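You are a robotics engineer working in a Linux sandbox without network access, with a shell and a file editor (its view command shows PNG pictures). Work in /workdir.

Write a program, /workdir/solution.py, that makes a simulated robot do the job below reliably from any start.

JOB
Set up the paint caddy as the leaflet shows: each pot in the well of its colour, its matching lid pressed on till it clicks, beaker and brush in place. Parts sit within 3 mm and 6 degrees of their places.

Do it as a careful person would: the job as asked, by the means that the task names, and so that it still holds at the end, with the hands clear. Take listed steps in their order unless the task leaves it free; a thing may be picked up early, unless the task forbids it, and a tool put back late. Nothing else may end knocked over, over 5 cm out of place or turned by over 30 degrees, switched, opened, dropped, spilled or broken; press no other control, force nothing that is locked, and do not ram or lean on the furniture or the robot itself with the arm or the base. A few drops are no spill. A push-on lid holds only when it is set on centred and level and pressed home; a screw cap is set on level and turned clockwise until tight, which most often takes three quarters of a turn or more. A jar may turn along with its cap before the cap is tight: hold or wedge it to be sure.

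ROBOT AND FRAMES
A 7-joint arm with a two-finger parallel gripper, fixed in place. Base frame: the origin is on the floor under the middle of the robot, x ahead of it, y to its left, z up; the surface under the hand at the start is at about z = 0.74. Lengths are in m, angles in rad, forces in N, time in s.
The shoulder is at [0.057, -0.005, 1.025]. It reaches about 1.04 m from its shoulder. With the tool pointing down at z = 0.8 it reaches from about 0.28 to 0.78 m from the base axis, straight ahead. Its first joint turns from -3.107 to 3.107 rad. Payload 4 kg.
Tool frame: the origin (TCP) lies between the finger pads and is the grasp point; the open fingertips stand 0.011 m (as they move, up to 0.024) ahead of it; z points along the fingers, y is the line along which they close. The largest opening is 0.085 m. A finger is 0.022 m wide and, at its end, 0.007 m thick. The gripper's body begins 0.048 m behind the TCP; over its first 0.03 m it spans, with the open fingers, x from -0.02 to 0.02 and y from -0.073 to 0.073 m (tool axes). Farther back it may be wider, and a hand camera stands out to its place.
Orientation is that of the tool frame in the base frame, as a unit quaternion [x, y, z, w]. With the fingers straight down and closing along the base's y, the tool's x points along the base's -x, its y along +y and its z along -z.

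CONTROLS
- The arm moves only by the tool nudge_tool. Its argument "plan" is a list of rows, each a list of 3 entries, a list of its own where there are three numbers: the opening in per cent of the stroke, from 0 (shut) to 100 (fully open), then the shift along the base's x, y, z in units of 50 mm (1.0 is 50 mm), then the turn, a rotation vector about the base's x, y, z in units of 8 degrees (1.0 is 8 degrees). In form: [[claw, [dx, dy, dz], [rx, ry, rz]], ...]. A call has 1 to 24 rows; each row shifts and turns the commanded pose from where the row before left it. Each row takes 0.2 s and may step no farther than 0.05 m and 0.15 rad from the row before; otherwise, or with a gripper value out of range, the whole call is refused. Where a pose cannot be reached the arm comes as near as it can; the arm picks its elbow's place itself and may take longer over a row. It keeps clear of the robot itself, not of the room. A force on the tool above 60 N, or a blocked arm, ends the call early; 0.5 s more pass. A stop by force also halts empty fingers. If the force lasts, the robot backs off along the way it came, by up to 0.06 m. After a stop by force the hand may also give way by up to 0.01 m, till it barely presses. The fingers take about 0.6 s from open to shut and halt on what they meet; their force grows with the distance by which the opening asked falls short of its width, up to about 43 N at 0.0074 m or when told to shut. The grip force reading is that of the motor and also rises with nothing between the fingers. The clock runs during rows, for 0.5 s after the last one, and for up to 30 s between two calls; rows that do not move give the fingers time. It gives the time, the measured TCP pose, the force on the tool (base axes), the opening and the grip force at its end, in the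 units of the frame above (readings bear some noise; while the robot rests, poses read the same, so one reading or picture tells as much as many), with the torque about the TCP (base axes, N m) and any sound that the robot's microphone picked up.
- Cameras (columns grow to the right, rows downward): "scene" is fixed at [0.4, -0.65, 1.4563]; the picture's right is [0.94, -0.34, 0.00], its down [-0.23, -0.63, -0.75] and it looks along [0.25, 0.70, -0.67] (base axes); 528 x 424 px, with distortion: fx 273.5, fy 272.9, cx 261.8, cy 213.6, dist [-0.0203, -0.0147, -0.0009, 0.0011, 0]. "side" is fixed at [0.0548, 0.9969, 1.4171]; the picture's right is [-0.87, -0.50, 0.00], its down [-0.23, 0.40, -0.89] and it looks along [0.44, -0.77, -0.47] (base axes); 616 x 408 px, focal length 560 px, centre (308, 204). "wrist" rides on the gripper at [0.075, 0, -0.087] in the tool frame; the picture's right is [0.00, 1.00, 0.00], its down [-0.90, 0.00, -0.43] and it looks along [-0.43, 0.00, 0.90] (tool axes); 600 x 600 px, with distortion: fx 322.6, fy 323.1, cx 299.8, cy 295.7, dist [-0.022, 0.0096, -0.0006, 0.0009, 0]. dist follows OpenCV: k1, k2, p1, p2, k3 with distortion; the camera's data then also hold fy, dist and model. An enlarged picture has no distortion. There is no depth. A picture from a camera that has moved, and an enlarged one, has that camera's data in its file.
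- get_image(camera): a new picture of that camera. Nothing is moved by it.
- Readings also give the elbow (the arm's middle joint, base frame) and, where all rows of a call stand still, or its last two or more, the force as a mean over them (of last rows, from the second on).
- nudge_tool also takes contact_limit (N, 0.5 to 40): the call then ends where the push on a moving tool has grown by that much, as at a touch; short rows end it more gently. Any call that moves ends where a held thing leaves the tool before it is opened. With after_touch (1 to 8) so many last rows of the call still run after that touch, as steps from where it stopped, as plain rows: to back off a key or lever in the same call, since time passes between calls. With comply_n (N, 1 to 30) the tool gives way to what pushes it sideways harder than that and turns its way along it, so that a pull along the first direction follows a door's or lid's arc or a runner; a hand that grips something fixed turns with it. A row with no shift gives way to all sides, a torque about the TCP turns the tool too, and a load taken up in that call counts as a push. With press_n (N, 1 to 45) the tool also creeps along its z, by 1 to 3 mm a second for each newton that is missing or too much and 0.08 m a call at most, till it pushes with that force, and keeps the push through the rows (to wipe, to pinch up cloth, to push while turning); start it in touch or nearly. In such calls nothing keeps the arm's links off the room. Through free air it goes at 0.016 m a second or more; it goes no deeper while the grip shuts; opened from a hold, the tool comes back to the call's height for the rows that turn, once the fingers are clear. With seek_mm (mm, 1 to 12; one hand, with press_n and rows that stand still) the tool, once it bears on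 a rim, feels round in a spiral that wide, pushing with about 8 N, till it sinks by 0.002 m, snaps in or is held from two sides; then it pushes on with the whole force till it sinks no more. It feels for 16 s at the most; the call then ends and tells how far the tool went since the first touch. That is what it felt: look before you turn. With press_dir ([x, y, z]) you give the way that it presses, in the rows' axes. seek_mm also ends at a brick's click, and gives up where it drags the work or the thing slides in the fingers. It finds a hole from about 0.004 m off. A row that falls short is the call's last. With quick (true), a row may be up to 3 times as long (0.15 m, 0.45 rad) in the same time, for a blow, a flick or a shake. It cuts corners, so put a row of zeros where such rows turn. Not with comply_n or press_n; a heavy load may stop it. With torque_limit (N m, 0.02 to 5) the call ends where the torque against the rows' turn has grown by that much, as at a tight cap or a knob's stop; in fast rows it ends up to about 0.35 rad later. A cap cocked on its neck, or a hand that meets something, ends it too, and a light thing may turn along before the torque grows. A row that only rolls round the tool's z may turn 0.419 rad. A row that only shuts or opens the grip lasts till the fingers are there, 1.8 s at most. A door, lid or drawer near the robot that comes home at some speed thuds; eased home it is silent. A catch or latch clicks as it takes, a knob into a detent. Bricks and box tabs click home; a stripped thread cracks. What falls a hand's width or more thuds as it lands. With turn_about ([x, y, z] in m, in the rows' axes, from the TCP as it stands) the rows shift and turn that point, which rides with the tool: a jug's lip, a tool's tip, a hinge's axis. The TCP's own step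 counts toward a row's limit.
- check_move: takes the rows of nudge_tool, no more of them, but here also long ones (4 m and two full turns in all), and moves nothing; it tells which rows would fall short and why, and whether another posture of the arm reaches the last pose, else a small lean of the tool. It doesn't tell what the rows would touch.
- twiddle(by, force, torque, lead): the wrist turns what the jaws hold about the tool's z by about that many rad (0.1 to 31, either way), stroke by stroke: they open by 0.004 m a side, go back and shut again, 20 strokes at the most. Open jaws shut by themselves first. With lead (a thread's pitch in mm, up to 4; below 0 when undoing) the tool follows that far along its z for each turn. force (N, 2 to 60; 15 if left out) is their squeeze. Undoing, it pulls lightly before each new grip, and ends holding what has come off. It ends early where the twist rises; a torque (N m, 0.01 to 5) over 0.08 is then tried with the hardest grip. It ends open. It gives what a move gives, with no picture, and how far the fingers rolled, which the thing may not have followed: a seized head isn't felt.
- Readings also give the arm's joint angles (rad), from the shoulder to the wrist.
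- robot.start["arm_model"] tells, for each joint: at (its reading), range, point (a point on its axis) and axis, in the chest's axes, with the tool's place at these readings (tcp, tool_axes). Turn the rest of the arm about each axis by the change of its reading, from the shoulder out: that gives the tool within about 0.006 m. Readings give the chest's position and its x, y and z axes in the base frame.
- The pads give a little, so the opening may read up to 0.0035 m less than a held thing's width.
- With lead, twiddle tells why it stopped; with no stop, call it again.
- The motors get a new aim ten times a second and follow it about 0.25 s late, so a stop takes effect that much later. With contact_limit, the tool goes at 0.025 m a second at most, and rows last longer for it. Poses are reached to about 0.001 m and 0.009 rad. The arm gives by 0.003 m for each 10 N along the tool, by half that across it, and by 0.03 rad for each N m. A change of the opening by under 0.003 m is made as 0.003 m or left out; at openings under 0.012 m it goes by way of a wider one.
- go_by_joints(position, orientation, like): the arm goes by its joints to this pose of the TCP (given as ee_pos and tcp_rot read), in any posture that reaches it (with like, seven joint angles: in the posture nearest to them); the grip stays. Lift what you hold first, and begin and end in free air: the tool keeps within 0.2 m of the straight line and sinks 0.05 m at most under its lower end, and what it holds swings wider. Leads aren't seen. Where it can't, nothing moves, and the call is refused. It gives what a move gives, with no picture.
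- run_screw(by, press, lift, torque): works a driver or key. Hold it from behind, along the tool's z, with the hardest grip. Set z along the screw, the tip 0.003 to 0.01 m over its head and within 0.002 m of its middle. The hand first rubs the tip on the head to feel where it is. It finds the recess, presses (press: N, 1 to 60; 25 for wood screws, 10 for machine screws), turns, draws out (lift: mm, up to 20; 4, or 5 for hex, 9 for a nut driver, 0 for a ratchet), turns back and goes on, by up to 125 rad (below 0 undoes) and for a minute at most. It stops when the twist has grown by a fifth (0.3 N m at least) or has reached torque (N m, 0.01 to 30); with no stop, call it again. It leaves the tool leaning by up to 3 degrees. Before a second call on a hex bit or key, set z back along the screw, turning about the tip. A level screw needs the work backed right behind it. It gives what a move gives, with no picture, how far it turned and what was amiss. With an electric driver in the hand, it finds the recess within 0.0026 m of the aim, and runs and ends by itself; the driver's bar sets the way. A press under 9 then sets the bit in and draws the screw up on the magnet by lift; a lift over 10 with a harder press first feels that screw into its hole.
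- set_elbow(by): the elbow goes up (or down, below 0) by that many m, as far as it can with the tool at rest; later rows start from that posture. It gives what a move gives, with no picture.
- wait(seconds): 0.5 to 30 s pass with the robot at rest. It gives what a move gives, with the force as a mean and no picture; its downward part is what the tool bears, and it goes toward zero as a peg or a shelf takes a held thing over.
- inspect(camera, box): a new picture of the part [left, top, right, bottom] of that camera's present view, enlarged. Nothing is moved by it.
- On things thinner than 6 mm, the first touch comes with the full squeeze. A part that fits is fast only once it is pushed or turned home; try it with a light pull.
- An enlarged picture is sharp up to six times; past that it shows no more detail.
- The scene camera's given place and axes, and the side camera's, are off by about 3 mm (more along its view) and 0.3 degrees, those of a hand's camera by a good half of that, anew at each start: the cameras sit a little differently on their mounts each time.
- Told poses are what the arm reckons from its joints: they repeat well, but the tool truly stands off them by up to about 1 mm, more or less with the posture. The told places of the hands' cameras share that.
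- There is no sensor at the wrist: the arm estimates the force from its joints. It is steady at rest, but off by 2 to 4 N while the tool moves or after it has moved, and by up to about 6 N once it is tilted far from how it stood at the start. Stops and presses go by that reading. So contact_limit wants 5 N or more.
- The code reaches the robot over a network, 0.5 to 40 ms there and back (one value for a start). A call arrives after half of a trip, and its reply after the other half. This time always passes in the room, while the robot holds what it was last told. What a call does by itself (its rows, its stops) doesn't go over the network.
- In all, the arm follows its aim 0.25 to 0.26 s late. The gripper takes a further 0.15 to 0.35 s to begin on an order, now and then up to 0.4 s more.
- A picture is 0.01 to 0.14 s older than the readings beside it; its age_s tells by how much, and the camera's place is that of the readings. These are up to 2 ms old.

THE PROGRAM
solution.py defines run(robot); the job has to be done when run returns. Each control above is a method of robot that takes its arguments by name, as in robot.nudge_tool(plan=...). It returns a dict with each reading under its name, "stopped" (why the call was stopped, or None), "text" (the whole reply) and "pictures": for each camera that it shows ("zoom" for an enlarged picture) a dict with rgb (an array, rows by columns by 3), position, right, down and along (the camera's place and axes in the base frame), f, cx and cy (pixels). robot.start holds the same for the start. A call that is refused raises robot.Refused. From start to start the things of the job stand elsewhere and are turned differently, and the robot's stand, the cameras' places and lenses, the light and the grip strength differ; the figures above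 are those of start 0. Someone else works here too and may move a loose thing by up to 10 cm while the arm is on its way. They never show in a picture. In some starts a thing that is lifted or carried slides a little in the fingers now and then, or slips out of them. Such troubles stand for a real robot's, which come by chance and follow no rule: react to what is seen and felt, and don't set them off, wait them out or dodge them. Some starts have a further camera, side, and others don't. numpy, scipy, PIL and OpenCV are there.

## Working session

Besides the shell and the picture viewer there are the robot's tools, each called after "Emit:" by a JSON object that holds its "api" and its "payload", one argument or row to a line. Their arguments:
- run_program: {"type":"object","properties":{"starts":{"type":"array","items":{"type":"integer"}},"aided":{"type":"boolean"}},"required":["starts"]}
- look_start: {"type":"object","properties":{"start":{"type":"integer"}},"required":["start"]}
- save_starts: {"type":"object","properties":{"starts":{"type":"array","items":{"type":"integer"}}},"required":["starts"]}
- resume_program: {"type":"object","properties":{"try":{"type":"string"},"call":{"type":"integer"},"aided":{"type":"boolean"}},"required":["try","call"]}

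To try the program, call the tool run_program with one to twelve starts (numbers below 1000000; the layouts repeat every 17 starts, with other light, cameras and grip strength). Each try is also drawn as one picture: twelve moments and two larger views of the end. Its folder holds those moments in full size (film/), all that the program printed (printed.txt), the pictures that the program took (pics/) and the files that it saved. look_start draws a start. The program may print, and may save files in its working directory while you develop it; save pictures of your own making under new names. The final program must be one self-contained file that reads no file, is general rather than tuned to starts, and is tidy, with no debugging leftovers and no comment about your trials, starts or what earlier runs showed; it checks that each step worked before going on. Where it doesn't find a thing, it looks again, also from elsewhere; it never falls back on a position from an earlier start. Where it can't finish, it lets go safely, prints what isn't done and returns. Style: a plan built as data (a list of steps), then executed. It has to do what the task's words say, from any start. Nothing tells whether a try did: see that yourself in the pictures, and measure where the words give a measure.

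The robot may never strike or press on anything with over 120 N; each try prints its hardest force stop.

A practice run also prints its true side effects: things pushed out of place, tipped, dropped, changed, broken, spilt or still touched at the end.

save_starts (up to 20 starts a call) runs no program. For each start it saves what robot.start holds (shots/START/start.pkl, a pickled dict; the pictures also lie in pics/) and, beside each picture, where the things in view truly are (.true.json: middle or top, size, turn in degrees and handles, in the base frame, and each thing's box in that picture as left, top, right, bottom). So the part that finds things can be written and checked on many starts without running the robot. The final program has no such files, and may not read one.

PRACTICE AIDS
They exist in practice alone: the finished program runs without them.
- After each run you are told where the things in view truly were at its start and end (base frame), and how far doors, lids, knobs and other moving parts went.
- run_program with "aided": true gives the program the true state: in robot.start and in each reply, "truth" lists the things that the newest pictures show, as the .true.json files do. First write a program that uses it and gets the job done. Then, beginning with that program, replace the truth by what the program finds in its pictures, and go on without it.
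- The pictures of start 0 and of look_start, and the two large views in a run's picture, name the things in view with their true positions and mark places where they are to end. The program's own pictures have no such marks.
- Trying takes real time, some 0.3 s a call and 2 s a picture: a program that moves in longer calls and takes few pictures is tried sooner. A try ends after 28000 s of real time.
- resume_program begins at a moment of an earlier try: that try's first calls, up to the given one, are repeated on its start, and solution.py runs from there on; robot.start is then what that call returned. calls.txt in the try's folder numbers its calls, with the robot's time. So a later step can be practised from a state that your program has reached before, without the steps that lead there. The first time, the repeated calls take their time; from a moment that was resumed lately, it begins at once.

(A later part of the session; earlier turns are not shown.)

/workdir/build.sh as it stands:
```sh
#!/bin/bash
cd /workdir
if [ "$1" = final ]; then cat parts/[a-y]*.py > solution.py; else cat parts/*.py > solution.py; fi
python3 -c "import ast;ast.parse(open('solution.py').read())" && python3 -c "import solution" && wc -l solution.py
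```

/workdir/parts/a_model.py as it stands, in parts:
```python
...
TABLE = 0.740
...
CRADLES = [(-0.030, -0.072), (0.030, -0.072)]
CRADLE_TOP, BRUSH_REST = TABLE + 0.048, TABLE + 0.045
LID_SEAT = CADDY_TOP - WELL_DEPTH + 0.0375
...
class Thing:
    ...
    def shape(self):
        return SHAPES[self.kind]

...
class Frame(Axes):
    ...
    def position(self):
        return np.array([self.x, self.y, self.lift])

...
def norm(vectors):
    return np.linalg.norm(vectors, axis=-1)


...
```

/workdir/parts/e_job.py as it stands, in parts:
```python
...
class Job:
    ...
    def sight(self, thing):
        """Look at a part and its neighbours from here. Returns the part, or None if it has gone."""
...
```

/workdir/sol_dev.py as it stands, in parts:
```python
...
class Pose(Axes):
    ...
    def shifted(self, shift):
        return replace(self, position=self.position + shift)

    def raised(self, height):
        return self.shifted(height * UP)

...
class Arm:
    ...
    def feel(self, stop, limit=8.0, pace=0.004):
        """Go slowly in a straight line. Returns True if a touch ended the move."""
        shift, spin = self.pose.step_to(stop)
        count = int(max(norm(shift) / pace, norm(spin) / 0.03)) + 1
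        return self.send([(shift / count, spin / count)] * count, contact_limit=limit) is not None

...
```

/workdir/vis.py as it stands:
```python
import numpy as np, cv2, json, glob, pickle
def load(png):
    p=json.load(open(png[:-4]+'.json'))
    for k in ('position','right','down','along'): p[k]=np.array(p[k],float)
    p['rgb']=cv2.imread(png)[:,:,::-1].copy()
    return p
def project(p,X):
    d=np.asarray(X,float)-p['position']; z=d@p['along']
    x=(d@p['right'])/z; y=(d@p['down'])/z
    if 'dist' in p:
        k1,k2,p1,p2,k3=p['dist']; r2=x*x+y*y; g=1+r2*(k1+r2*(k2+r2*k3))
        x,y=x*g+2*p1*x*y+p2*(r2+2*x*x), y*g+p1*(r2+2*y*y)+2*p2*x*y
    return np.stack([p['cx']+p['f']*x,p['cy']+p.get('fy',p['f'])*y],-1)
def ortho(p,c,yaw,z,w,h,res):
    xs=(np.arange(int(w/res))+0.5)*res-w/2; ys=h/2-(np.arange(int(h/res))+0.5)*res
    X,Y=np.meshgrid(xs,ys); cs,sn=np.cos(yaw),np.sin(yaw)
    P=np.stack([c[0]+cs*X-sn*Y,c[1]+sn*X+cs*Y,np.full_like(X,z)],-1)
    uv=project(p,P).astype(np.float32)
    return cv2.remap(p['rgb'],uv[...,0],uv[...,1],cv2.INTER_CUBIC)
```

```bash
cd /workdir && cat parts/e_job.py; cat parts/z_dev.py
```

```text
# --------------------------------------------------------------------------
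# The job
# --------------------------------------------------------------------------

@dataclass
class Step:
    """Put one part at its goal, given in the caddy's axes; needs names a part that must be in place."""
    goal: Thing
    needs: str = ""

    @property
    def name(self):
        return self.goal.name


def make_plan(paints):
    """The leaflet's order: pots, then lids, each back row first; then beaker and brush."""
    def standing(kind, place, floor, paint=""):
        return Thing(kind, np.array([*place, floor + SHAPES[kind].length / 2]), paint=paint)

    wells = list(zip(WELLS, paints))
    return ([Step(standing("pot", well, CADDY_TOP - WELL_DEPTH, paint)) for well, paint in wells]
            + [Step(standing("lid", well, LID_SEAT, paint), f"{paint} pot") for well, paint in wells]
            + [Step(standing("beaker", RECESS, CADDY_TOP - RECESS_DEPTH)),
               Step(Thing("brush", np.array([*np.mean(CRADLES, 0), BRUSH_REST]), X))])


class Job:
    """Carries out steps with the arm, and keeps the scene up to date."""

    def __init__(self, robot):
        self.arm = Arm(robot)
        self.scene = Scene()
        self.plan = []
        self.held = None
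        self.vacant = []
        self.last_seen = None

    # Getting about ---------------------------------------------------------

    def travel(self, target):
        """Go to a pose: up, across above everything and round the leaflet, then down."""
        arm, scene = self.arm, self.scene
        load = hand_points(STROKE) if self.held is None else np.vstack([hand_points(STROKE), self.held.hull()])

        def lifted(pose):
            return pose.raised(max(0.0, scene.carry_height() - pose.world(load)[:, 2].min()))

        def room(inset):
            poses = swing(start, stop, np.linspace(0.1, 0.9, 9), inset)
            return min(0.03, *(min(scene.sheet_distance(p.world(load)).min(), 3 * p.reach) for p in poses))

        start, stop = lifted(arm.pose), lifted(target)
        if start is not arm.pose and start.position[2] > arm.pose.position[2] + 0.001:
            arm.move(start)
        arm.move(stop, inset=max((0.0, 0.04, 0.08, -0.04, 0.13, 0.2), key=room))
        if stop.position[2] > target.position[2] + 0.001:
            arm.move(target)

    def look(self):
        """A picture with the hand, and what it holds, masked."""
        view = self.arm.past_hand(self.arm.look())
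        return view if self.held is None else view.without([self.arm.pose.world(self.held.hull())])

    def look_at(self, target, distance, twist=0.0):
        pitch = 0.15 if self.held is None else self.arm.pose.pitch
        self.travel(viewpoint(self.scene, target, distance, twist, pitch))
        return self.look()

    # Finding things --------------------------------------------------------

    def fan(self, again):
        """Pictures of the whole table, from other places for each value of again."""
        radius, height, pitch = ((0.52, 1.13, 0.36), (0.44, 1.08, 0.2), (0.60, 1.13, 0.5))[again % 3]
        bearings = np.radians(np.arange(-75, 76, 30) if again == 0 else np.arange(-100, 101, 25))
        views = []
        for bearing in bearings[::-1] if self.arm.pose.bearing > 0 else bearings:
            pose = Pose.of_polar(radius, bearing, height, 0.0, pitch if self.held is None else self.arm.pose.pitch)
            if self.scene.caddy is not None:
                self.travel(pose)
            elif views:
                self.arm.move(pose)
            else:
                self.arm.unwind(pose)
            views.append(self.look())
        return views

    def survey(self):
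        """Find the caddy, the leaflet and the parts, and build the plan."""
        scene = self.scene
        self.arm.grip(STROKE)
        for again in range(3):
            views = self.fan(again)
            scene.sheet = find_sheet(views) or scene.sheet
            caddy = find_caddy(views, Plan(*WHOLE_TABLE))
            if caddy is not None and caddy.score > 0.3:
                scene.caddy = caddy
                paints = self.calibrate()
                if paints:
                    self.plan = make_plan(paints)
                    scene.update([view.corrected(self.arm.mount_error) for view in views],
                                 Plan(*WHOLE_TABLE), self.wanted())
                    self.vacant = [thing.centre for thing in scene.loose.values()]
                    return
        raise Setback("the caddy can't be found")

    def calibrate(self):
        """Learn how the camera sits from three views of the caddy. Returns the wells' paints, or None."""
        scene, views, caddies = self.scene, [], []
        for twist in (-1.3, 0.0, 1.3):
            views.append(self.look_at(scene.caddy.world(CADDY_TOP * UP), 0.25, twist))
            if not self.track_caddy(views[-1]):
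                return None
            caddies.append(scene.caddy)
        error, discord = fit_mount(views, caddies)
        if discord > 2:
            return None
        self.arm.mount_error = self.arm.mount_error + error
        views = [view.corrected(error) for view in views]
        scene.caddy = fit_caddy(views, scene.caddy)
        return read_rings(views, scene.caddy)

    def track_caddy(self, view):
        """Measure the caddy anew. Returns False if the picture doesn't show it."""
        scene = self.scene
        caddy = fit_caddy([view.without(scene.caddy_blocks()[1:])], scene.caddy)
        if caddy.score < 0.55:
            found = find_caddy([view], Plan.around(scene.caddy.position, 0.3))
            if found is not None:
                hidden = [found.carried(thing).hull() for thing in scene.placed.values()]
                caddy = fit_caddy([view.without(hidden)], found)
        if caddy.score >= 0.55:
            scene.caddy = caddy
        return caddy.score >= 0.55

    def seek_caddy(self):
        for twist in (0.0, 1.0, -1.0):
            if self.track_caddy(self.look_at(self.scene.caddy.world(CADDY_TOP * UP), 0.33, twist)):
                return
        raise Setback("the caddy is out of sight")

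    def wanted(self):
        """The parts that are neither in place nor in the hand."""
        return [step.goal for step in self.plan
                if step.name not in self.scene.placed and (self.held is None or step.name != self.held.name)]

    def sight(self, thing):
        """Look at a part and its neighbours from here. Returns the part, or None if it has gone."""
        scene, view = self.scene, self.look()
        seen = examine([view], thing)
        if merit(seen, thing.paint) > FAIR:
            scene.loose[thing.name] = seen
            others = [part for part in self.wanted() if part.name != thing.name]
            scene.update([view.without([seen.hull()])], Plan.around(thing.centre, 0.13), others)
        else:
            del scene.loose[thing.name]
            scene.update([view], Plan.around(thing.centre, 0.18), self.wanted())
        return scene.loose.get(thing.name)

    def search(self, name, last_seen):
        """Look for a part round where it was, then all over the table."""
        scene = self.scene
        if last_seen is not None:
            for twist in (0.0, 1.2, -1.2):
                scene.update([self.look_at(last_seen, 0.3, twist)], Plan.around(last_seen, 0.3), self.wanted())
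                if name in scene.loose:
                    return
        for again in (1, 2):
            scene.update(self.fan(again), Plan(*WHOLE_TABLE), self.wanted())
            if name in scene.loose:
                return
        raise Setback(f"the {name} can't be found")

    # Picking ---------------------------------------------------------------

    def approach(self, step):
        """Bring the open fingers just over a part. Returns the part and the pose that grips it."""
        arm, scene = self.arm, self.scene
        for _ in range(5):
            if step.name not in scene.loose:
                self.search(step.name, self.last_seen)
            thing = scene.loose[step.name]
            self.last_seen = thing.centre
            grip = best_grip(scene, thing, scene.caddy.carried(step.goal))
            planned = strain(scene, grip, thing)
            arm.claw = 100 * (2 * thing.shape.radius + SPARE) / STROKE
            self.travel(grip.back(HOVER))
            for final in (False, True):
                seen = self.sight(thing)
                if seen is None or norm(seen.centre - thing.centre) > 0.012:
                    break
                swivel = wrap(heading(seen.axis) - heading(thing.axis)) if thing.lying else 0.0
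                thing, grip = seen, grip_pose(seen, grip.yaw + swivel, grip.pitch, grip.roll)
                if abs(swivel) > 0.2 or strain(scene, grip, thing) > planned + 4:
                    break
                if final:
                    return thing, grip
                arm.move(grip.back(2 * thing.half_height - thing.shape.grip + 0.014))
        raise Setback(f"the {step.name} isn't where it was seen")

    def pick(self, step):
        arm = self.arm
        thing, grip = self.approach(step)
        if arm.feel(grip, pace=0.005) and arm.pose.position[2] > grip.position[2] + 0.003:
            arm.move(grip.back(HOVER))
            raise Setback(f"the fingers met something over the {step.name}")
        arm.grip(0.0)
        if abs(arm.width - 2 * thing.shape.radius) > 0.004:
            self.let_go(thing)
            raise Setback(f"the fingers missed the {step.name}")
        del self.scene.loose[step.name]
        self.held = gripped(arm.pose, thing)

    def let_go(self, thing):
        """Open round a part and draw back to where the camera sees it."""
        self.held = None
        self.arm.grip(2 * thing.shape.radius + SPARE - 0.003)
        self.arm.move(self.arm.pose.back(HOVER))

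    # Placing ---------------------------------------------------------------

    def measure_held(self, view):
        """See how the part sits in the fingers now, since it may have slid."""
        pose, held = self.arm.pose, self.held
        view = view.without([pose.world(PALM)])
        x, y, z = pose.rotation.T
        firm = sliding(x, size=0.001) + sliding(y, z, size=0.0003) + turning(y, size=0.005)
        free = sliding(x, z, size=0.003) + sliding(y, size=0.0003) + turning(y, size=0.04)
        seen = fit_thing([view], pose.carried(held), firm, (0.0015, 0.001, 0.0007, 0.0007))
        if seen.score < 0.72:
            guesses = [replace(held, centre=held.centre + [dx, 0, dz], axis=turn(Y * dip) @ held.axis)
                       for dx in (-0.004, 0, 0.004) for dz in (-0.004, 0, 0.004, 0.008) for dip in (-0.15, 0, 0.15)]
            slid = max((fit_thing([view], pose.carried(guess), free, (0.002, 0.001, 0.0007, 0.0007))
                        for guess in guesses), key=lambda fit: fit.score)
            if slid.score > seen.score + 0.13:
                seen = slid
        if seen.score < 0.35:
            raise Setback(f"the {held.name} doesn't show in the fingers")
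        self.held = pose.relative(seen)

    def line_up(self, step):
        """Bring the held part just over its place. Returns the pose that seats it."""
        arm, scene = self.arm, self.scene
        goal = step.goal
        if step.needs:
            goal = replace(goal, centre=np.array([*scene.placed[step.needs].centre[:2], goal.centre[2]]))
        seat = None
        for _ in range(8):
            if seat is None:
                cost, seat = best_seat(scene, self.held, scene.caddy.carried(goal))
                if np.isinf(cost):
                    return None
                self.travel(seat.raised(max(0.04, scene.carry_height() - goal.bottom)))
            view = arm.look()
            self.measure_held(view)
            if not self.track_caddy(arm.past_hand(view).without([arm.pose.world(self.held.hull())])):
                self.seek_caddy()
                seat = None
                continue
            old, seat = seat, seat_pose(self.held, scene.caddy.carried(goal), seat.yaw)
            ready = seat.raised(goal.shape.entry + 0.007)
            if norm(seat.position - old.position) > 0.02:
                seat = None
            elif norm(ready.position - arm.pose.position) < 0.0035:
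                return seat
            elif norm((ready.position - arm.pose.position)[:2]) > 0.004:
                arm.move(ready.at_height(max(ready.position[2], arm.pose.position[2])), ready)
            else:
                arm.move(ready)
        raise Setback(f"the {step.name} can't be lined up")

    def lower(self, seat, entry):
        """Lower a part into its place, mending the aim on the way. Returns how far short it stopped."""
        arm = self.arm
        for height in (entry + 0.004, entry + 0.001, entry - 0.005, -0.002):
            if arm.feel(seat.raised(height), limit=7.0, pace=0.002 if height > 0 else 0.003):
                break
        return arm.pose.position[2] - seat.position[2]

    def press(self, most):
        """Push straight down in short steps till a lid clicks, then ease off. Returns whether it did."""
        arm = self.arm
        aim, rest = arm.pose, arm.push
        arm.clicked = False
        while not arm.clicked and arm.push - rest < most and aim.position[2] - arm.pose.position[2] < 0.007:
            shift, spin = arm.pose.step_to(aim)
            if arm.send([(0.7 * shift * [1, 1, 0] - 0.003 * UP, 0.7 * spin)]):
                break
        for _ in range(4):
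            if arm.push - rest > 3:
                shift, spin = arm.pose.step_to(aim)
                arm.send([((shift * [1, 1, 0] + (arm.push - rest) / 1800 * UP) / 2, spin / 2)] * 2)
        return arm.clicked

    def press_with_fingertips(self, lid):
        """Press a lid that sits on its pot with the shut fingers. Returns whether it clicked."""
        arm = self.arm
        top = lid.centre + lid.half_height * UP
        poses = [Pose(top, yaw, pitch).back(fingertip(0.0)) for pitch in (0.0, 0.15, -0.15, 0.3)
                 for yaw in free_yaws(top)]
        pose = least_strain(self.scene, poses, lid)[1]
        arm.grip(0.0)
        self.travel(pose.raised(0.015))
        arm.clicked = False
        arm.feel(pose.raised(-0.003), limit=6.0, pace=0.002)
        clicked = arm.clicked or self.press(32.0)
        arm.move(pose.back(HOVER))
        arm.grip(STROKE)
        return clicked

    def put_aside(self, goal=None):
        """Set the held part down where some part stood, so that it can be gripped anew."""
        scene, held = self.scene, self.held
        options = []
        for spot in self.vacant:
            axes = level(np.radians(np.arange(0, 360, 30))) if held.kind == "brush" else [UP]
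            for axis in axes:
                place = replace(held, centre=spot, axis=axis)
                place = replace(place, centre=spot + (TABLE - place.bottom) * UP)
                if scene.clearances(np.vstack([place.hull(), spot]), held.name)[:-1].min() > 0.02:
                    cost, seat = best_seat(scene, held, place)
                    if goal is not None and goal.lying:
                        twists = [abs(wrap(heading(t.axis) - heading(t.centre - SHOULDER))) for t in (place, goal)]
                        cost += 3 * abs(twists[0] - twists[1])
                    options.append((cost + 10 * abs(seat.polar[0] - 0.5), seat, place))
        cost, seat, place = min(options, key=lambda option: option[0], default=(np.inf, None, None))
        if np.isinf(cost):
            raise Setback(f"there is no room to set the {held.name} down")
        self.travel(seat.raised(scene.carry_height() - TABLE))
        self.arm.feel(seat.raised(-0.01), limit=7.0)
        scene.loose[held.name] = place
        self.let_go(held)

    def place(self, step):
        arm, scene = self.arm, self.scene
        seat = self.line_up(step)
        if seat is None:
            self.put_aside(scene.caddy.carried(step.goal))
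            raise Setback(f"the {step.name} needs another grip")
        arm.clicked = False
        if self.lower(seat, step.goal.shape.entry) > 0.006:
            arm.move(seat.raised(step.goal.shape.entry + 0.02))
            raise Setback(f"the {step.name} caught on an edge")
        fast = step.goal.kind != "lid" or arm.clicked or self.press(26.0)
        self.let_go(step.goal)
        scene.loose[step.name] = scene.caddy.carried(step.goal)
        if not self.check(step, self.look()):
            raise Setback(f"the {step.name} isn't seen in its place")
        if not fast and not self.press_with_fingertips(scene.caddy.carried(scene.placed[step.name])):
            raise Setback(f"the {step.name} didn't click")

    def check(self, step, view):
        """See whether a part is in its place, and file it as placed if so."""
        scene = self.scene
        goal = scene.caddy.carried(step.goal)
        self.track_caddy(view.without([goal.hull()]))
        goal = scene.caddy.carried(step.goal)
        seen = examine([view], goal, (0.003, 0.002, 0.001))
        good = (merit(seen, goal.paint) > 0.3 and norm(seen.centre - goal.centre) < 0.0025
                and angle_between(seen.axis, goal.axis) < np.radians(4))
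        if good:
            scene.loose.pop(step.name, None)
            scene.placed[step.name] = scene.caddy.relative(seen)
        return good

    # Steps -----------------------------------------------------------------

    def carry_out(self, step):
        """Do one step, with fresh attempts after setbacks."""
        self.last_seen = None
        for _ in range(3):
            try:
                if self.held is None:
                    self.pick(step)
                self.place(step)
                return
            except (Setback, self.arm.robot.Refused) as setback:
                print(f"Setback: {setback}")
                self.recover()
        if self.held is not None:
            self.put_aside()

    def recover(self):
        if self.held is not None and self.arm.width < 2 * self.held.shape.radius - 0.005:
            self.held = None
            self.last_seen = np.array([*self.arm.pose.position[:2], TABLE])
            self.arm.grip(STROKE)
            self.arm.wait(5)


def run(robot):
    job = Job(robot)
    job.survey()
    for step in job.plan:
        if not step.needs or step.needs in job.scene.placed:
            job.carry_out(step)
    job.travel(job.arm.pose.at_height(1.0))
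    undone = [step.name for step in job.plan if step.name not in job.scene.placed]
    print("Not done: " + ", ".join(undone) if undone else "The caddy is set up.")


# ---- dev logging ----
import time as _time, json as _json, traceback as _tb
np.set_printoptions(precision=1, suppress=True, linewidth=200)
_LOG = []
_S = {'n': 0, 't': 0.0, 'truth': {}}
def _log(*a):
    with open('log.txt', 'a') as f:
        f.write(f"[{_S['n']:3d} {_S['t']:6.1f}] " + ' '.join(str(x) for x in a) + '\n')
class _Proxy:
    def __init__(s, r):
        s._r = r; s.start = r.start; s.Refused = r.Refused
    def __getattr__(s, name):
        f = getattr(s._r, name)
        def call(**kw):
            _S['n'] += 1
            try:
                r = f(**kw)
            except s._r.Refused as e:
                _log('REFUSED', name, e); raise
            for t in r.get('truth') or []:
                _S['truth'][t['name']] = t
            if 'ee_pos' in r:
                _S['t'] = r.get('time', 0)
                _log(' ', name[:5], len(kw.get('plan', [])), 'G' if 'contact_limit' in kw else '', 'p', 1000 * np.array(r['ee_pos']), 'F', np.array(r['contact_force']),
                     f"w {1000*r['gripper_width']:.1f} g {r['gripper_force']:.0f}", 'q', np.array(r['joint angles']), r.get('heard') or '', ('STOP ' + r['stopped'][:110]) if r['stopped'] else '')
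            return r
        return call
def _wrap(owner, name, after=None, before=None):
    f = owner[name] if isinstance(owner, dict) else getattr(owner, name)
    def g(*a, **k):
        if before: before(*a, **k)
        r = f(*a, **k)
        if after: after(r, *a, **k)
        return r
    if isinstance(owner, dict): owner[name] = g
    else: setattr(owner, name, g)
def _th(t):
    return 'None' if t is None else f"{t.name} c {1000*t.centre} ax {np.degrees(t.axis)} sc {t.score:.2f}" + ('' if t.colour is None else f" merit {merit(t, t.paint):.2f}")
def _po(p):
    return 'None' if p is None else f"{1000*p.position} tw {np.degrees(p.twist):.0f} pi {np.degrees(p.pitch):.1f} ro {np.degrees(p.roll):.1f} reach {1000*p.reach:.0f}"
def _cad(c):
    return f"{1000*c.position} yaw {np.degrees(c.yaw):.2f} sc {c.score:.2f}"
import pickle as _pickle
def _dump(r, arm):
    j = _S.get('job')
    with open('looks.pkl', 'ab') as f:
        d = lambda t: None if t is None else dict(vars(t))
        fr = lambda c: None if c is None else (c.x, c.y, c.yaw, c.lift)
        _pickle.dump(dict(n=_S['n'], eye=r.eye, axes=r.axes, pose=(arm.pose.position, arm.pose.yaw, arm.pose.pitch, arm.pose.roll), width=arm.width, step=_S.get('step'),
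            caller=[f.name for f in _tb.extract_stack() if f.name in ('sight', 'line_up', 'place', 'pick', 'search', 'survey', 'review')],
            held=d(j.held), caddy=fr(j.scene.caddy), sheet=fr(j.scene.sheet), loose={k: d(t) for k, t in j.scene.loose.items()}, placed={k: d(t) for k, t in j.scene.placed.items()}), f)
_wrap(Arm, 'look', after=_dump)
_wrap(Job, 'survey', before=lambda j: _S.update(job=j))
_wrap(Job, 'carry_out', before=lambda j, s: _S.update(step=s.name))
_wrap(Job, 'carry_out', before=lambda j, s: _log('=== STEP', s.name))
_wrap(Job, 'sight', after=lambda r, j, t: _log('sight', _th(r)))
_wrap(Job, 'measure_held', after=lambda r, j, v: _log('held ', _th(j.held)), before=lambda j, v: _log('held0', _th(j.held)))
_wrap(Job, 'track_caddy', after=lambda r, j, v: _log('caddy', r, _cad(j.scene.caddy)))
_wrap(Job, 'line_up', after=lambda r, j, s: _log('seat', _po(r)))
_wrap(Job, 'approach', after=lambda r, j, s: _log('grip', _po(r[1])))
_wrap(Job, 'lower', after=lambda r, *a: _log('lower short', round(1000 * r, 1)))
_wrap(Job, 'press', after=lambda r, *a: _log('press', r))
_wrap(Job, 'check', after=lambda r, j, s, *a: _log('check', r, s.name, (1000 * (j.scene.placed[s.name].centre - s.goal.centre), round(float(j.scene.placed[s.name].score), 2)) if s.name in j.scene.placed else ''))
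_wrap(Job, 'survey', after=lambda r, j: _log('survey', 1000 * j.arm.mount_error, 'sheet', j.scene.sheet, '\n   ' + '\n   '.join(_th(t) for t in j.scene.loose.values())))
_wrap(Job, 'search', before=lambda j, *a: _log('SEARCH', *a))
_wrap(Job, 'put_aside', before=lambda j, *a: _log('ASIDE'))
_wrap(globals(), 'fit_mount', after=lambda r, *a: _log('mount', 1000 * r[0], round(r[1], 2)))
_wrap(globals(), 'best_grip', after=lambda r, sc, t, g: _log('best_grip', _po(r), 'strain', round(float(strain(sc, r, t)), 1)))
_wrap(globals(), 'best_seat', after=lambda r, *a: None)
_print = print
def print(*a):
    _log('PRINT', *a); _print(*[str(x)[:140] for x in a])
_run = run
def run(robot):
    t0 = _time.time()
    try:
        _run(_Proxy(robot))
    except Exception:
        _log(_tb.format_exc()); _print(_tb.format_exc()[-600:])
    _print(f"calls {_S['n']} robot time {_S['t']:.0f} real {_time.time()-t0:.0f}")
```

```bash
cd /workdir; cat summ.py; cat lg.sh; cat replay.py; ls runs | tail -20; nproc; free -g
```

```text
import re,sys,numpy as np
vec=lambda s:np.array([float(x) for x in s.split()])
for run in sys.argv[1:]:
    L=open(run+'/log.txt').read().split('\n'); print('##',run)
    S={k:[] for k in ('sight','held','caddy','check','short','F','mv')}; step=''; h0=None; ev=[]; Q=[]
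    for l in L:
        n=l[1:4].strip()
        if m:=re.search(r'STEP (.*)',l): step=m.group(1)
        elif m:=re.search(r'sight .*merit (\S+)',l): S['sight'].append((float(m.group(1)),n))
        elif m:=re.search(r'\] (held0|held ) .*c \[(.*?)\] ax \[(.*?)\] sc (\S+)',l):
            h=(vec(m.group(2)),vec(m.group(3)))
            if m.group(1)=='held0': h0=h
            else:
                S['held'].append((float(m.group(4)),n)); d=h[0]-h0[0]; a=np.linalg.norm(h[1]-h0[1])
                if np.linalg.norm(d)>1.5 or a>2: ev.append(f'{n} {step} slid {np.round(d,1)} {a:.0f}deg sc {m.group(4)}')
        elif m:=re.search(r'caddy (\w+) .*sc (\S+)',l):
            S['caddy'].append((float(m.group(2)),n))
            if m.group(1)!='True': ev.append(f'{n} caddy lost')
        elif m:=re.search(r'check (\w+) .*',l):
            k=re.search(r'array\(\[(.*?)\]\), (\S+)\)',l)
            if m.group(1)=='True': S['check'].append((float(k.group(2)),n)); S['mv'].append((-round(np.linalg.norm(vec(k.group(1).replace(',',' '))),1),n))
            else: ev.append(f'{n} {step} check failed')
        elif m:=re.search(r'lower short (\S+)',l): S['short'].append(m.group(1))
        elif m:=re.search(r' F \[(.*?)\].* q \[(.*?)\]',l):
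            S['F'].append((-round(np.linalg.norm(vec(m.group(1)))),n)); Q.append(vec(m.group(2)))
            if 'STOP' in l and 'changed by as much' not in l: ev.append(f'{n} {step} '+l[l.index('STOP'):][:60])
            if re.search(r'\] (thud|crack|\w*knock)',l[l.index(' q '):]): ev.append(f'{n} {step} heard '+l[l.index(' q '):].split(']')[1][:20])
        elif re.search('PRINT|SEARCH|ASIDE|REFUSED|press False|sight None|Traceback',l): ev.append(f'{n} {step}: '+l[13:90])
    print('  lows:',{k:sorted(S[k])[:2] for k in ('sight','held','caddy','check','mv','F')}.__repr__().replace("'",'').replace('np.float64',''))
    Q=np.array(Q[2:]); print('  short',' '.join(S['short']),'| q',Q.min(0),Q.max(0))
    for e in ev: print('   ',e)
#!/bin/bash
# lg.sh RUN from to
awk -v a=$2 -v b=$3 '{n=substr($0,2,3)+0; if (substr($0,1,1)=="[" && n>=a && n<=b) print}' runs/$1/log.txt | sed -e 's/ q \[[^]]*\]//' -e 's/^\[ *\([0-9]*\) *[0-9.]*\]/\1/' -e 's/STOP stopped in row [0-9]*: the force on the tool changed.*/TOUCH/' | tr -s ' ' | cut -c1-130
from dev import *
import re, pickle
vec=lambda s:np.array([float(x) for x in s.split()])
class Rec: pass
def old_replay(run):
    log=open(run+'/log.txt').read()
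    ns=[int(l.split()[0]) for l in open(run+'/calls.txt') if 'get_image' in l]
    out={}
    for n,f in zip(ns,sorted(glob.glob(run+'/pics/*_wrist.png'))[1:]):
        r=Rec(); r.n=n; r.file=f; p=load(f); R=turn(np.array([0.4,-0.9,-3.3])/1000)@camera_pose(p)[1]@CAMERA_AXES.T
        r.pose=Pose.of({'ee_pos':vec(re.findall(r'\[ *%d [^\n]* p \[(.*?)\]'%(n-1),log)[0])/1000,'tcp_rot':Rotation.from_matrix(R).as_quat()}); r.view=View(p,r.pose)
        r.width=float(re.findall(r'\[ *%d [^\n]* w ([0-9.]+)'%(n-1),log)[0])/1000
        r.held=r.seen=None
        for m in re.finditer(r'\[ *%d +[0-9.]+\] (held0|sight) (?:(\w+) )?(pot|lid|beaker|brush) c \[(.*?)\] ax \[(.*?)\]'%n,log):
            t=Thing(m.group(3),vec(m.group(4))/1000,unit(vec(m.group(5))),m.group(2) or '')
            setattr(r,'held' if m.group(1)=='held0' else 'seen',t)
        out[n]=r
    return out
def replay(run,want=lambda d:True):
    f=open(run+'/looks.pkl','rb'); out={}
    for png in sorted(glob.glob(run+'/pics/*_wrist.png'))[1:]:
        try: d=pickle.load(f)
        except EOFError: break
        if not want(d): continue
        r=Rec(); r.__dict__.update(d); r.file=png; r.view=told_view(load(png)); r.view.eye,r.view.axes=d['eye'],d['axes']; r.pose=Pose(*d['pose'])
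        T=lambda t:None if t is None else Thing(**t)
        r.held=T(d['held']); r.scene=Scene(); r.scene.caddy=d['caddy'] and Frame(*d['caddy']); r.scene.sheet=d['sheet'] and Frame(*d['sheet'])
        r.scene.loose={k:T(t) for k,t in d['loose'].items()}; r.scene.placed={k:T(t) for k,t in d['placed'].items()}
        out[r.n]=r
    return out
def masked(r): return r.view.without([r.pose.world(b) for b in finger_blocks(r.width)+[PALM]],0.0015)
def crop(v,things,centre,half=0.032,size=300):
    h=int(half*v.pixels_per_metre(centre)); u=v.project(centre).astype(int); k=max(1,int(np.ceil(size/(2*h))))
    im=show(v,[thing_outline(t,v.eye) for t in things],k); im=cv2.copyMakeBorder(im,h*k,h*k,h*k,h*k,0)
    return cv2.resize(im[u[1]*k:(u[1]+2*h)*k,u[0]*k:(u[0]+2*h)*k],(size,size),interpolation=cv2.INTER_AREA)
004_start2
005_start13
006_start13
007_start0
007_start1
007_start10
007_start11
007_start2
007_start3
007_start4
007_start5
007_start6
007_start7
007_start8
007_start9
008_start0
009_start1
009_start2
009_start3
009_start4
2
               total        used        free      shared  buff/cache   available
Mem:               3           0           3           0           0           3
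Swap:              0           0           0
```

```bash
cd /workdir && python3 summ.py runs/009_start* | cut -c1-220
```

```text
## runs/009_start1
  lows: {sight: [(0.56, 182), (0.57, 159)], held: [(0.61, 322), (0.64, 164)], caddy: [(0.74, 90), (0.87, 225)], check: [(0.5, 225), (0.54, 260)], mv: [((-1.6), 260), ((-1.2), 201)], F: [(-21, 267), (-20, 174)]}
  short -1.2 -0.3 0.1 -0.5 -0.2 -0.7 2.1 1.5 1.1 1.4 1.7 1.3 0.1 0.3 | q [-1.3  0.2 -0.8  0.7 -0.3 -0.1 -1.5] [0.7 1.2 0.5 2.3 0.3 1.4 1.5]
    222 spinach lid: press False
    257 beetroot lid: press False
    320 brush slid [ 0.  -0.1 -1.9] 2deg sc 0.68
    330 brush: PRINT The caddy is set up.
## runs/009_start2
  lows: {sight: [(0.47, 188), (0.58, 209)], held: [(0.54, 147), (0.56, 317)], caddy: [(0.77, 218), (0.79, 232)], check: [(0.58, 286), (0.62, 207)], mv: [((-1.1), 102), ((-1.1), 286)], F: [(-24, 227), (-22, 180)]}
  short -0.0 -0.1 -0.1 13.6 -0.5 -0.5 -0.4 1.1 1.3 2.1 1.2 5.9 0.9 0.1 2.1 | q [-1.5  0.2 -0.8  0.5 -0.2  0.1 -1.4] [0.7 1.2 0.6 2.  0.3 1.6 1.3]
    90 spinach pot: PRINT Setback: the spinach pot caught on an edge
    195 cinnamon lid slid [ 0.4  0.  -0.6] 9deg sc 0.81
    240 beetroot lid STOP stopped in row 6: the held thing left the tool; the com
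    240 beetroot lid: PRINT Setback: the arm was stopped in row 6: the held thing left the tool; th
    242 beetroot lid: SEARCH beetroot lid [ 0.2 -0.6  0.7]
    315 brush slid [1.9 0.5 1.3] 8deg sc 0.67
    325 brush: PRINT The caddy is set up.
## runs/009_start3
  lows: {sight: [(0.44, 184), (0.46, 182)], held: [(0.48, 234), (0.54, 166)], caddy: [(0.81, 225), (0.82, 92)], check: [(0.57, 180), (0.58, 225)], mv: [((-0.9), 202), ((-0.9), 269)], F: [(-22, 176), (-21, 221)]}
  short -0.1 -0.4 -0.3 -0.4 -0.5 -0.5 1.6 3.1 1.6 1.1 1.3 1.7 -0.2 -0.0 | q [-0.6  0.2 -0.2  0.8 -1.1 -0.1 -1. ] [ 1.2  1.1  1.1  2.3 -0.1  1.3  1.8]
    278 beaker slid [-2.  -0.2  0.2] 0deg sc 0.72
    306 brush: PRINT The caddy is set up.
## runs/009_start4
  lows: {sight: [(0.52, 200), (0.53, 198)], held: [(0.6, 182), (0.61, 205)], caddy: [(0.8, 173), (0.81, 158)], check: [(0.62, 241), (0.67, 196)], mv: [((-1.3), 323), ((-1.1), 173)], F: [(-20, 168), (-19, 192)]}
  short -0.2 -0.6 -0.6 -0.1 -0.0 -0.5 1.4 1.0 1.0 1.2 1.5 1.5 0.0 -1.4 | q [-0.6  0.2 -0.1  0.5 -0.8  0.3 -1.7] [ 1.3  1.3  1.3  2.2 -0.1  1.7  1.7]
    28 turmeric pot STOP stopped in row 6: the held thing left the tool; the com
    28 turmeric pot: PRINT Setback: the arm was stopped in row 6: the held thing left the tool; th
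    30 turmeric pot: SEARCH turmeric pot [0.6 0.3 0.7]
    39 turmeric pot: sight None
    39 turmeric pot: SEARCH turmeric pot [0.5 0.3 0.8]
    314 brush slid [-2.5  0.2  7.4] 0deg sc 0.78
    324 brush: PRINT The caddy is set up.
```

```bash
cd /workdir && ./lg.sh 009_start2 76 102; echo; ./lg.sh 009_start2 232 262; echo;  ./lg.sh 009_start4 18 50
```

```text
76 sight spinach pot c [ 446.5 -157.1 763. ] ax [ 0. 0. 57.3] sc 0.77 merit 0.68
77 nudge 2 p [ 445.9 -157.4 822.3] F [0.9 0.4 0.4] w 51.5 g 0 
78 sight spinach pot c [ 446.1 -157.3 763. ] ax [ 0. 0. 57.3] sc 0.84 merit 0.67
78 grip [ 446.1 -157.3 783.8] tw 0 pi 0.0 ro 0.0 reach 168
79 nudge 8 G p [ 446. -157.6 784.2] F [0.1 1.1 0.4] w 51.5 g 0 
80 nudge 1 p [ 446.2 -157.6 784.3] F [-1. 0.7 0.2] w 37.5 g 29 
81 nudge 3 p [ 445.9 -157.8 862.8] F [ 0.1 0.2 -1.1] w 37.5 g 28 
82 nudge 17 p [ 388.2 -578.6 862. ] F [ 0.3 0.6 -0.9] w 37.5 g 29 
83 held0 spinach pot c [-0.2 -0. 21.3] ax [ 0. 0. -57.3] sc 0.84 merit 0.67
83 held spinach pot c [-0.4 0.2 21.4] ax [ 0.2 0. -57.3] sc 0.76 merit 0.59
83 caddy True [ 433.8 -489.2 0.3] yaw 53.93 sc 0.97
84 nudge 2 p [ 388.8 -578.3 823.7] F [-0.6 0.3 -1.1] w 37.5 g 29 
85 held0 spinach pot c [-0.4 0.2 21.4] ax [ 0.2 0. -57.3] sc 0.76 merit 0.59
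85 held spinach pot c [-0.4 0.2 21.3] ax [ 0.3 0. -57.3] sc 0.82 merit 0.65
85 caddy True [ 433.6 -489.3 0.2] yaw 53.80 sc 0.97
85 seat [ 388.4 -578.7 798.5] tw -0 pi 0.3 ro 0.0 reach 59
86 nudge 2 G p [ 388.3 -579.2 820.1] F [-0.8 -0.9 -0.1] w 37.5 g 29 
87 nudge 2 G p [ 388.8 -578.1 818.2] F [-0.1 -0.5 0.4] w 37.5 g 29 
88 nudge 4 G p [ 388.7 -579.5 813.2] F [0.1 1.4 2.5] w 37.5 g 29 
89 nudge 6 G p [ 388.1 -579.1 812.1] F [-0.2 0.2 0.2] w 37.5 g 29 TOUCH
89 lower short 13.6
90 nudge 1 p [ 389. -579. 837.7] F [-0.3 1.1 0.2] w 37.5 g 29 
90 PRINT Setback: the spinach pot caught on an edge
91 nudge 1 p [ 388.6 -579. 861.2] F [ 0.3 0.4 -0.9] w 37.5 g 30 
92 nudge 1 p [ 388.1 -578.6 862.8] F [0.3 0.1 0. ] w 37.5 g 29 
93 held0 spinach pot c [-0.4 0.2 21.3] ax [ 0.3 0. -57.3] sc 0.82 merit 0.65
93 held spinach pot c [-0.4 0.2 21.4] ax [ 0.3 0. -57.3] sc 0.78 merit 0.60
93 caddy True [ 433.9 -489.1 0.3] yaw 53.91 sc 0.97
94 nudge 2 p [ 389.2 -579.6 824.2] F [-0.1 0.3 0.7] w 37.5 g 28 
95 held0 spinach pot c [-0.4 0.2 21.4] ax [ 0.3 0. -57.3] sc 0.78 merit 0.60
95 held spinach pot c [-0.4 0.2 21.3] ax [ 0.4 0. -57.3] sc 0.79 merit 0.62
95 caddy True [ 433.7 -489.2 0.3] yaw 53.85 sc 0.95
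95 seat [ 388.6 -578.7 798.7] tw -0 pi 0.4 ro 0.0 reach 59
96 nudge 2 G p [ 388.9 -577.9 822.1] F [ 0.7 0. -0.5] w 37.5 g 29 
97 nudge 3 G p [ 388.1 -578.6 816.3] F [ 0.4 0.7 -0.1] w 37.5 g 29 
98 nudge 3 G p [ 388.6 -578.9 812.6] F [ 0.8 0.4 -0.3] w 37.5 g 29 
99 nudge 6 G p [ 388.9 -579.5 798.2] F [-0.4 1.9 4.9] w 37.5 g 29 
99 lower short -0.5
100 nudge 1 p [ 388.7 -579.6 796.1] F [-0.6 1.1 1.5] w 48.7 g 0 
101 nudge 3 p [ 389.3 -579. 880.3] F [0. 1. 0.4] w 48.7 g 0 
102 caddy True [ 433.8 -489.4 -0. ] yaw 53.80 sc 0.94
102 check True spinach pot (array([-0.7, -0.8, 0. ]), 0.68)
102 === STEP beetroot pot
102 best_grip [ 530.3 -129.4 783.8] tw 0 pi 0.0 ro 0.0 reach 231 strain 0.0

232 caddy True [ 434.1 -489.5 -0.1] yaw 53.86 sc 0.79
232 check True spinach lid (array([-0.7, -0.6, 0. ]), 0.65)
232 === STEP beetroot lid
232 best_grip [ 74. -625. 764.6] tw 0 pi 0.0 ro 0.0 reach 103 strain 6.6
233 nudge 12 p [ 73.6 -624.6 849.4] F [0.4 0.1 0.8] w 53.2 g 0 
234 sight beetroot lid c [ 74.3 -625.7 746.8] ax [ 0. 0. 57.3] sc 0.66 merit 0.66
235 nudge 2 p [ 74.9 -626.1 790.4] F [-0.6 0.6 1.4] w 53.5 g 0 
236 sight beetroot lid c [ 74.4 -625.4 746.8] ax [ 0. 0. 57.3] sc 0.79 merit 0.76
236 grip [ 74.4 -625.4 764.6] tw -0 pi 0.0 ro 0.0 reach 102
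237 nudge 6 G p [ 73.7 -624.7 763.4] F [0.3 0.2 2.1] w 53.2 g 0 
238 nudge 1 p [ 73.7 -624.8 763.7] F [0.3 0.2 2.1] w 39.2 g 29 
239 nudge 3 p [ 74. -625.6 845.6] F [0.5 1.9 0.7] w 39.2 g 30 
240 nudge 13 p [ 206.3 -613.3 848.5] F [0.8 1.3 1.4] w 28.3 g 0 STOP stopped in row 6: the held thing left the tool; the commanded
240 PRINT Setback: the arm was stopped in row 6: the held thing left the tool; the commanded pose is now the measured one
241 nudge 1 p [ 206.6 -613.4 848.3] F [-0.4 1.2 0.5] w 85.1 g 0 
242 nudge 5 p [ 206.7 -613.4 848.3] F [-0.3 1.2 0.5] w 85.1 g 0 
242 SEARCH beetroot lid [ 0.2 -0.6 0.7]
243 nudge 4 p [ 195. -567.4 942.3] F [-0.2 1. -0.4] w 85.1 g 0 
244 best_grip [ 140.2 -619. 764.6] tw 0 pi 0.0 ro 0.0 reach 103 strain 6.6
245 nudge 5 p [ 140.1 -619.7 849.5] F [-0.1 1.9 -0.2] w 53.2 g 0 
246 sight beetroot lid c [ 140.1 -619. 746.8] ax [ 0. 0. 57.3] sc 0.70 merit 0.70
247 nudge 2 p [ 141.1 -619.8 790.6] F [0.5 0.5 0.7] w 53.2 g 0 
248 sight beetroot lid c [ 140.2 -619. 746.8] ax [ 0. 0. 57.3] sc 0.81 merit 0.78
248 grip [ 140.2 -619. 764.6] tw 0 pi 0.0 ro 0.0 reach 103
249 nudge 6 G p [ 138.9 -618.5 764.9] F [-0.3 0.6 1.7] w 53.2 g 0 
250 nudge 1 p [ 139.6 -619.1 764.8] F [-0.5 0.3 1.4] w 39.2 g 29 
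251 nudge 3 p [ 139.3 -618.3 846. ] F [-1.2 1.3 0.1] w 39.2 g 29 
252 nudge 11 p [ 427. -528. 856.1] F [0. 1.1 0.8] w 39.2 g 29 
253 held0 beetroot lid c [-0. -0. 18.] ax [ -0.1 0. -57.3] sc 0.81 merit 0.78
253 held beetroot lid c [-0.3 0.3 17.8] ax [ -0.1 0. -57.3] sc 0.70 merit 0.67
253 caddy True [ 433.6 -488.8 0.2] yaw 53.83 sc 0.93
254 nudge 1 p [ 427.2 -527.4 832. ] F [-0.2 0.9 -0.1] w 39.2 g 30 
255 held0 beetroot lid c [-0.3 0.3 17.8] ax [ -0.1 0. -57.3] sc 0.70 merit 0.67
255 held beetroot lid c [-0.4 0.3 17.8] ax [ -0. 0. -57.3] sc 0.70 merit 0.68
255 caddy True [ 433.8 -489.2 0.4] yaw 53.84 sc 0.90
255 seat [ 427. -527.6 816.5] tw -30 pi -0.0 ro 0.0 reach 77
256 nudge 2 G p [ 426.3 -527.3 828.8] F [-0.4 0.7 0.8] w 39.2 g 29 
257 nudge 2 G p [ 427.1 -528. 825.9] F [ 0.3 -0.1 1.1] w 39.2 g 29 
258 nudge 3 G p [ 427.4 -528.2 823.7] F [-0.6 0.9 5.1] w 39.2 g 29 
259 nudge 4 G p [ 426.9 -527.4 822.4] F [ 0.1 0.7 -0.5] w 39.2 g 29 snap TOUCH
259 lower short 5.9
260 nudge 1 p [ 427.2 -527.8 822.8] F [-0.1 0.7 0.1] w 50.4 g 0 
261 nudge 3 p [ 427.8 -527.9 907.9] F [ 0.1 1.4 -0.3] w 50.4 g 0 
262 caddy True [ 433.4 -489.2 0.2] yaw 53.82 sc 0.90
262 check True beetroot lid (array([ 0.4, -0.6, 0. ]), 0.66)
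262 === STEP charcoal lid
262 best_grip [ 194.4 -391.8 764.6] tw 15 pi 0.0 ro 0.0 reach 158 strain 6.6

18 caddy True [571.5 158.2 0.4] yaw -91.17 sc 0.96
19 nudge 14 p [573.3 109.8 925.1] F [-0.5 0.2 -0.5] w 85.1 g 0 
20 caddy True [570.2 155.9 0.4] yaw -91.09 sc 0.95
20 mount [ 2.1 -1.3 -0. -3.2 0.6 0.2] 0.71
20 survey [ 2.1 -1.3 -0. -3.2 0.6 0.2] sheet Frame(x=np.float64(0.8150000000000011), y=np.float64(0.1249999999999738), yaw=np.floa
20 === STEP turmeric pot
20 best_grip [510.6 391.6 783.8] tw 0 pi 0.0 ro 0.0 reach 119 strain 0.0
21 nudge 11 p [510.9 392.1 869.3] F [0.3 0.3 0.2] w 51.9 g 0 
22 sight turmeric pot c [510.2 391.5 763. ] ax [ 0. 0. 57.3] sc 0.78 merit 0.75
23 nudge 2 p [511. 391.2 822.5] F [ 0.3 0.1 -0.8] w 52.4 g 0 
24 sight turmeric pot c [510.7 391.2 763. ] ax [ 0. 0. 57.3] sc 0.85 merit 0.73
24 grip [510.7 391.2 783.8] tw 0 pi 0.0 ro 0.0 reach 119
25 nudge 8 G p [509.8 391.2 783.1] F [-0.3 -0.6 -0.5] w 51.9 g 0 
26 nudge 1 p [510. 391.2 783.3] F [-0.1 -0.5 -0.4] w 38.1 g 39 
27 nudge 3 p [509.5 391.3 861.9] F [-1.3 -0.4 -1.5] w 38.1 g 39 
28 nudge 7 p [605.1 283.5 861.3] F [ 1.2 -1. -1. ] w 15.2 g 2 STOP stopped in row 6: the held thing left the tool; the commanded p
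28 PRINT Setback: the arm was stopped in row 6: the held thing left the tool; the commanded pose is now the measured one
29 nudge 1 p [605.3 283.2 860.9] F [-0.4 -0.2 -1. ] w 85.1 g 0 
30 nudge 5 p [605.3 283.2 860.9] F [-0.4 -0.1 -1. ] w 85.1 g 0 
30 SEARCH turmeric pot [0.6 0.3 0.7]
31 nudge 4 p [564.4 263.1 943.2] F [-0.8 -0.2 -0.4] w 85.1 g 0 
32 best_grip [573.1 338.9 783.8] tw 0 pi 0.0 ro 0.0 reach 101 strain 0.2
33 nudge 4 p [572.9 338.5 868.5] F [ 0.7 -0.2 -0.7] w 51.9 g 0 
34 sight turmeric pot c [573.4 338.2 763. ] ax [ 0. 0. 57.3] sc 0.79 merit 0.76
35 nudge 2 p [574. 338.2 822.3] F [-0.2 -0.2 -0.7] w 51.9 g 0 
36 sight turmeric pot c [542.6 335.7 763. ] ax [ 0. 0. 57.3] sc 0.81 merit 0.74
36 best_grip [542.6 335.7 783.8] tw 30 pi 0.0 ro 0.0 reach 128 strain 0.1
37 nudge 1 p [573.8 338. 829.4] F [-0.9 -1.1 -0.9] w 51.9 g 0 
38 nudge 6 p [542.6 335.4 868.8] F [ 0.7 -0.2 -1.7] w 51.9 g 0 
39 sight None
39 SEARCH turmeric pot [0.5 0.3 0.8]
40 nudge 6 p [504.8 309.9 965.7] F [0.9 0.8 0.3] w 51.9 g 0 
41 best_grip [475. 330.6 783.8] tw 30 pi 0.0 ro 0.0 reach 185 strain 0.1
42 nudge 7 p [475.2 330.2 868.7] F [ 0.4 -0.1 -0.8] w 51.9 g 0 
43 sight turmeric pot c [475.2 330.7 763. ] ax [ 0. 0. 57.3] sc 0.89 merit 0.85
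44 nudge 2 p [475.3 330.9 823.5] F [ 0.6 -1.2 -0.1] w 51.9 g 0 
45 sight turmeric pot c [475.6 330.4 763. ] ax [ 0. 0. 57.3] sc 0.89 merit 0.76
45 grip [475.6 330.4 783.8] tw 30 pi 0.0 ro 0.0 reach 184
46 nudge 8 G p [474.9 329.8 782.9] F [ 1. -0.2 0.3] w 51.9 g 0 
47 nudge 1 p [474.9 329.7 782.9] F [1. 0.1 0.3] w 38.1 g 39 
48 nudge 3 p [475.3 330.2 860.7] F [-0.9 -1.4 -2.4] w 38.1 g 39 
49 nudge 9 p [623.4 253.7 860.3] F [-0.4 0. -1.3] w 38.1 g 39 
50 held0 turmeric pot c [ 1. 0. 19.9] ax [ -0.1 -0. -57.3] sc 0.89 merit 0.76
50 held turmeric pot c [ 0.6 0.2 19.9] ax [ 0.1 0. -57.3] sc 0.77 merit 0.64
50 caddy True [572.6 155.7 -0. ] yaw -91.15 sc 0.96
```

```bash
cd /workdir && ls runs/009_start2 runs/009_start2/film; cat dev.py; cat montage.py
```

```text
runs/009_start2:
calls.txt
film
film.png
log.txt
looks.pkl
pics
printed.txt
solution.py

runs/009_start2/film:
00_0s.png
01_32s.png
02_59s.png
03_83s.png
04_105s.png
05_126s.png
06_159s.png
07_186s.png
08_231s.png
09_289s.png
10_340s.png
11_401s.png
import glob, json, os, time, sys
src=''.join(open(f).read() for f in sorted(glob.glob('/workdir/parts/[a-y]*.py')))
open('/workdir/sol_dev.py','w').write(src)
from sol_dev import *
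from vis import load
from montage import montage
np.set_printoptions(precision=4,suppress=True,linewidth=170)
_al=np.array([-0.43,0,0.9028]); MOUNT=np.column_stack([Y,np.cross(_al,Y),_al])
def camera_pose(picture):
    u, _, vt = np.linalg.svd(np.column_stack([picture[k] for k in ("right", "down", "along")]))
    return np.array(picture["position"], float), u @ vt
def told_view(p):
    v=View(p,Pose(np.zeros(3),0.0)); v.eye,v.axes=camera_pose(p); return v
def wview(f,opening=0.085):
    v=told_view(load(f)); R=v.axes@MOUNT.T; p=v.eye-R@CAMERA; v.tool=(p,R)
    return v.without([b@R.T+p for b in finger_blocks(opening)+[PALM]],0.0015)
def show(v,outs=(),k=1):
    im=v.picture['rgb'][:,:,::-1].astype(np.float32); im[v.clear<0.5]=im[v.clear<0.5]*0.7+(60,0,0); im=im.clip(0,255).astype(np.uint8)
    im=cv2.resize(im,None,fx=k,fy=k,interpolation=cv2.INTER_CUBIC)
    for o in outs:
        for u,w in (v.project(o.points)+0.5)*k-0.5: cv2.circle(im,(int(u*16),int(w*16)),10,(255,255,0),-1,cv2.LINE_AA,4)
    return im
def survey_set(run):
    fs=sorted(glob.glob(run+'/pics/*_wrist.png'))[1:]
    return [wview(f) for f in fs],json.load(open(run+'/truth.json'))
import cv2, numpy as np, sys
def montage(files, cols, out, scale=1.0):
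    ims=[cv2.imread(f) if isinstance(f,str) else f for f in files]
    ims=[cv2.resize(i,None,fx=scale,fy=scale,interpolation=cv2.INTER_AREA if scale<1 else cv2.INTER_CUBIC) for i in ims]
    h=max(i.shape[0] for i in ims); w=max(i.shape[1] for i in ims)
    rows=(len(ims)+cols-1)//cols
    M=np.zeros((rows*h,cols*w,3),np.uint8)
    for k,i in enumerate(ims):
        M[(k//cols)*h:(k//cols)*h+i.shape[0],(k%cols)*w:(k%cols)*w+i.shape[1]]=i
    cv2.imwrite(out,M)
if __name__=='__main__':
    montage(sys.argv[4:],int(sys.argv[2]),sys.argv[1],float(sys.argv[3]))
```

```bash
cd /workdir && python3 - <<'EOF'
import re
def sub(path, a, b):
    s=open(path).read(); assert s.count(a)==1,(path,a,s.count(a)); open(path,'w').write(s.replace(a,b))
sub('parts/a_model.py','TABLE + 0.048, TABLE + 0.045','TABLE + 0.048, TABLE + 0.044')
E='parts/e_job.py'
sub(E,'''        if start is not arm.pose and start.position[2] > arm.pose.position[2] + 0.001:
''','''        if start.position[2] > arm.pose.position[2] + 0.004:
''')
sub(E,'''            for final in (False, True):
                seen = self.sight(thing)
                if seen is None or norm(seen.centre - thing.centre) > 0.012:
                    break
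''','''            for looks in range(4):
                seen = self.sight(thing)
                if seen is None or norm(seen.centre - thing.centre) > 0.012:
                    break
                steady = looks > 0 and norm(seen.centre - thing.centre) < 0.003
''')
sub(E,'''                if final:
''','''                if steady:
''')
sub(E,'''        arm = self.arm
        for height in (entry + 0.004, entry + 0.001, entry - 0.005, -0.002):
            if arm.feel(seat.raised(height), limit=7.0, pace=0.002 if height > 0 else 0.003):
                break
        return arm.pose.position[2] - seat.position[2]
''','''        arm, touches = self.arm, 0
        for height in (entry + 0.004, entry + 0.001, entry - 0.005, -0.002, -0.002):
            stop = seat.raised(height).shifted((arm.pose.position - seat.position) * [0.45, 0.45, 0])
            touches += arm.feel(stop, limit=7.0, pace=0.002 if height > 0 else 0.003)
            short = arm.pose.position[2] - seat.position[2]
            if arm.clicked or touches == 2 or short < (0.004 if touches else 0.001):
                break
        return short
''')
sub(E,'''arm.pose.position[2] < 0.007:''','''arm.pose.position[2] < 0.005:''')
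sub(E,'''step.goal.shape.entry) > 0.006:''','''step.goal.shape.entry) > 0.005 and not arm.clicked:''')
sub(E,'''        for _ in range(3):
            try:''','''        for _ in range(5):
            try:''')
EOF
./build.sh
```

```text
1553 solution.py
```

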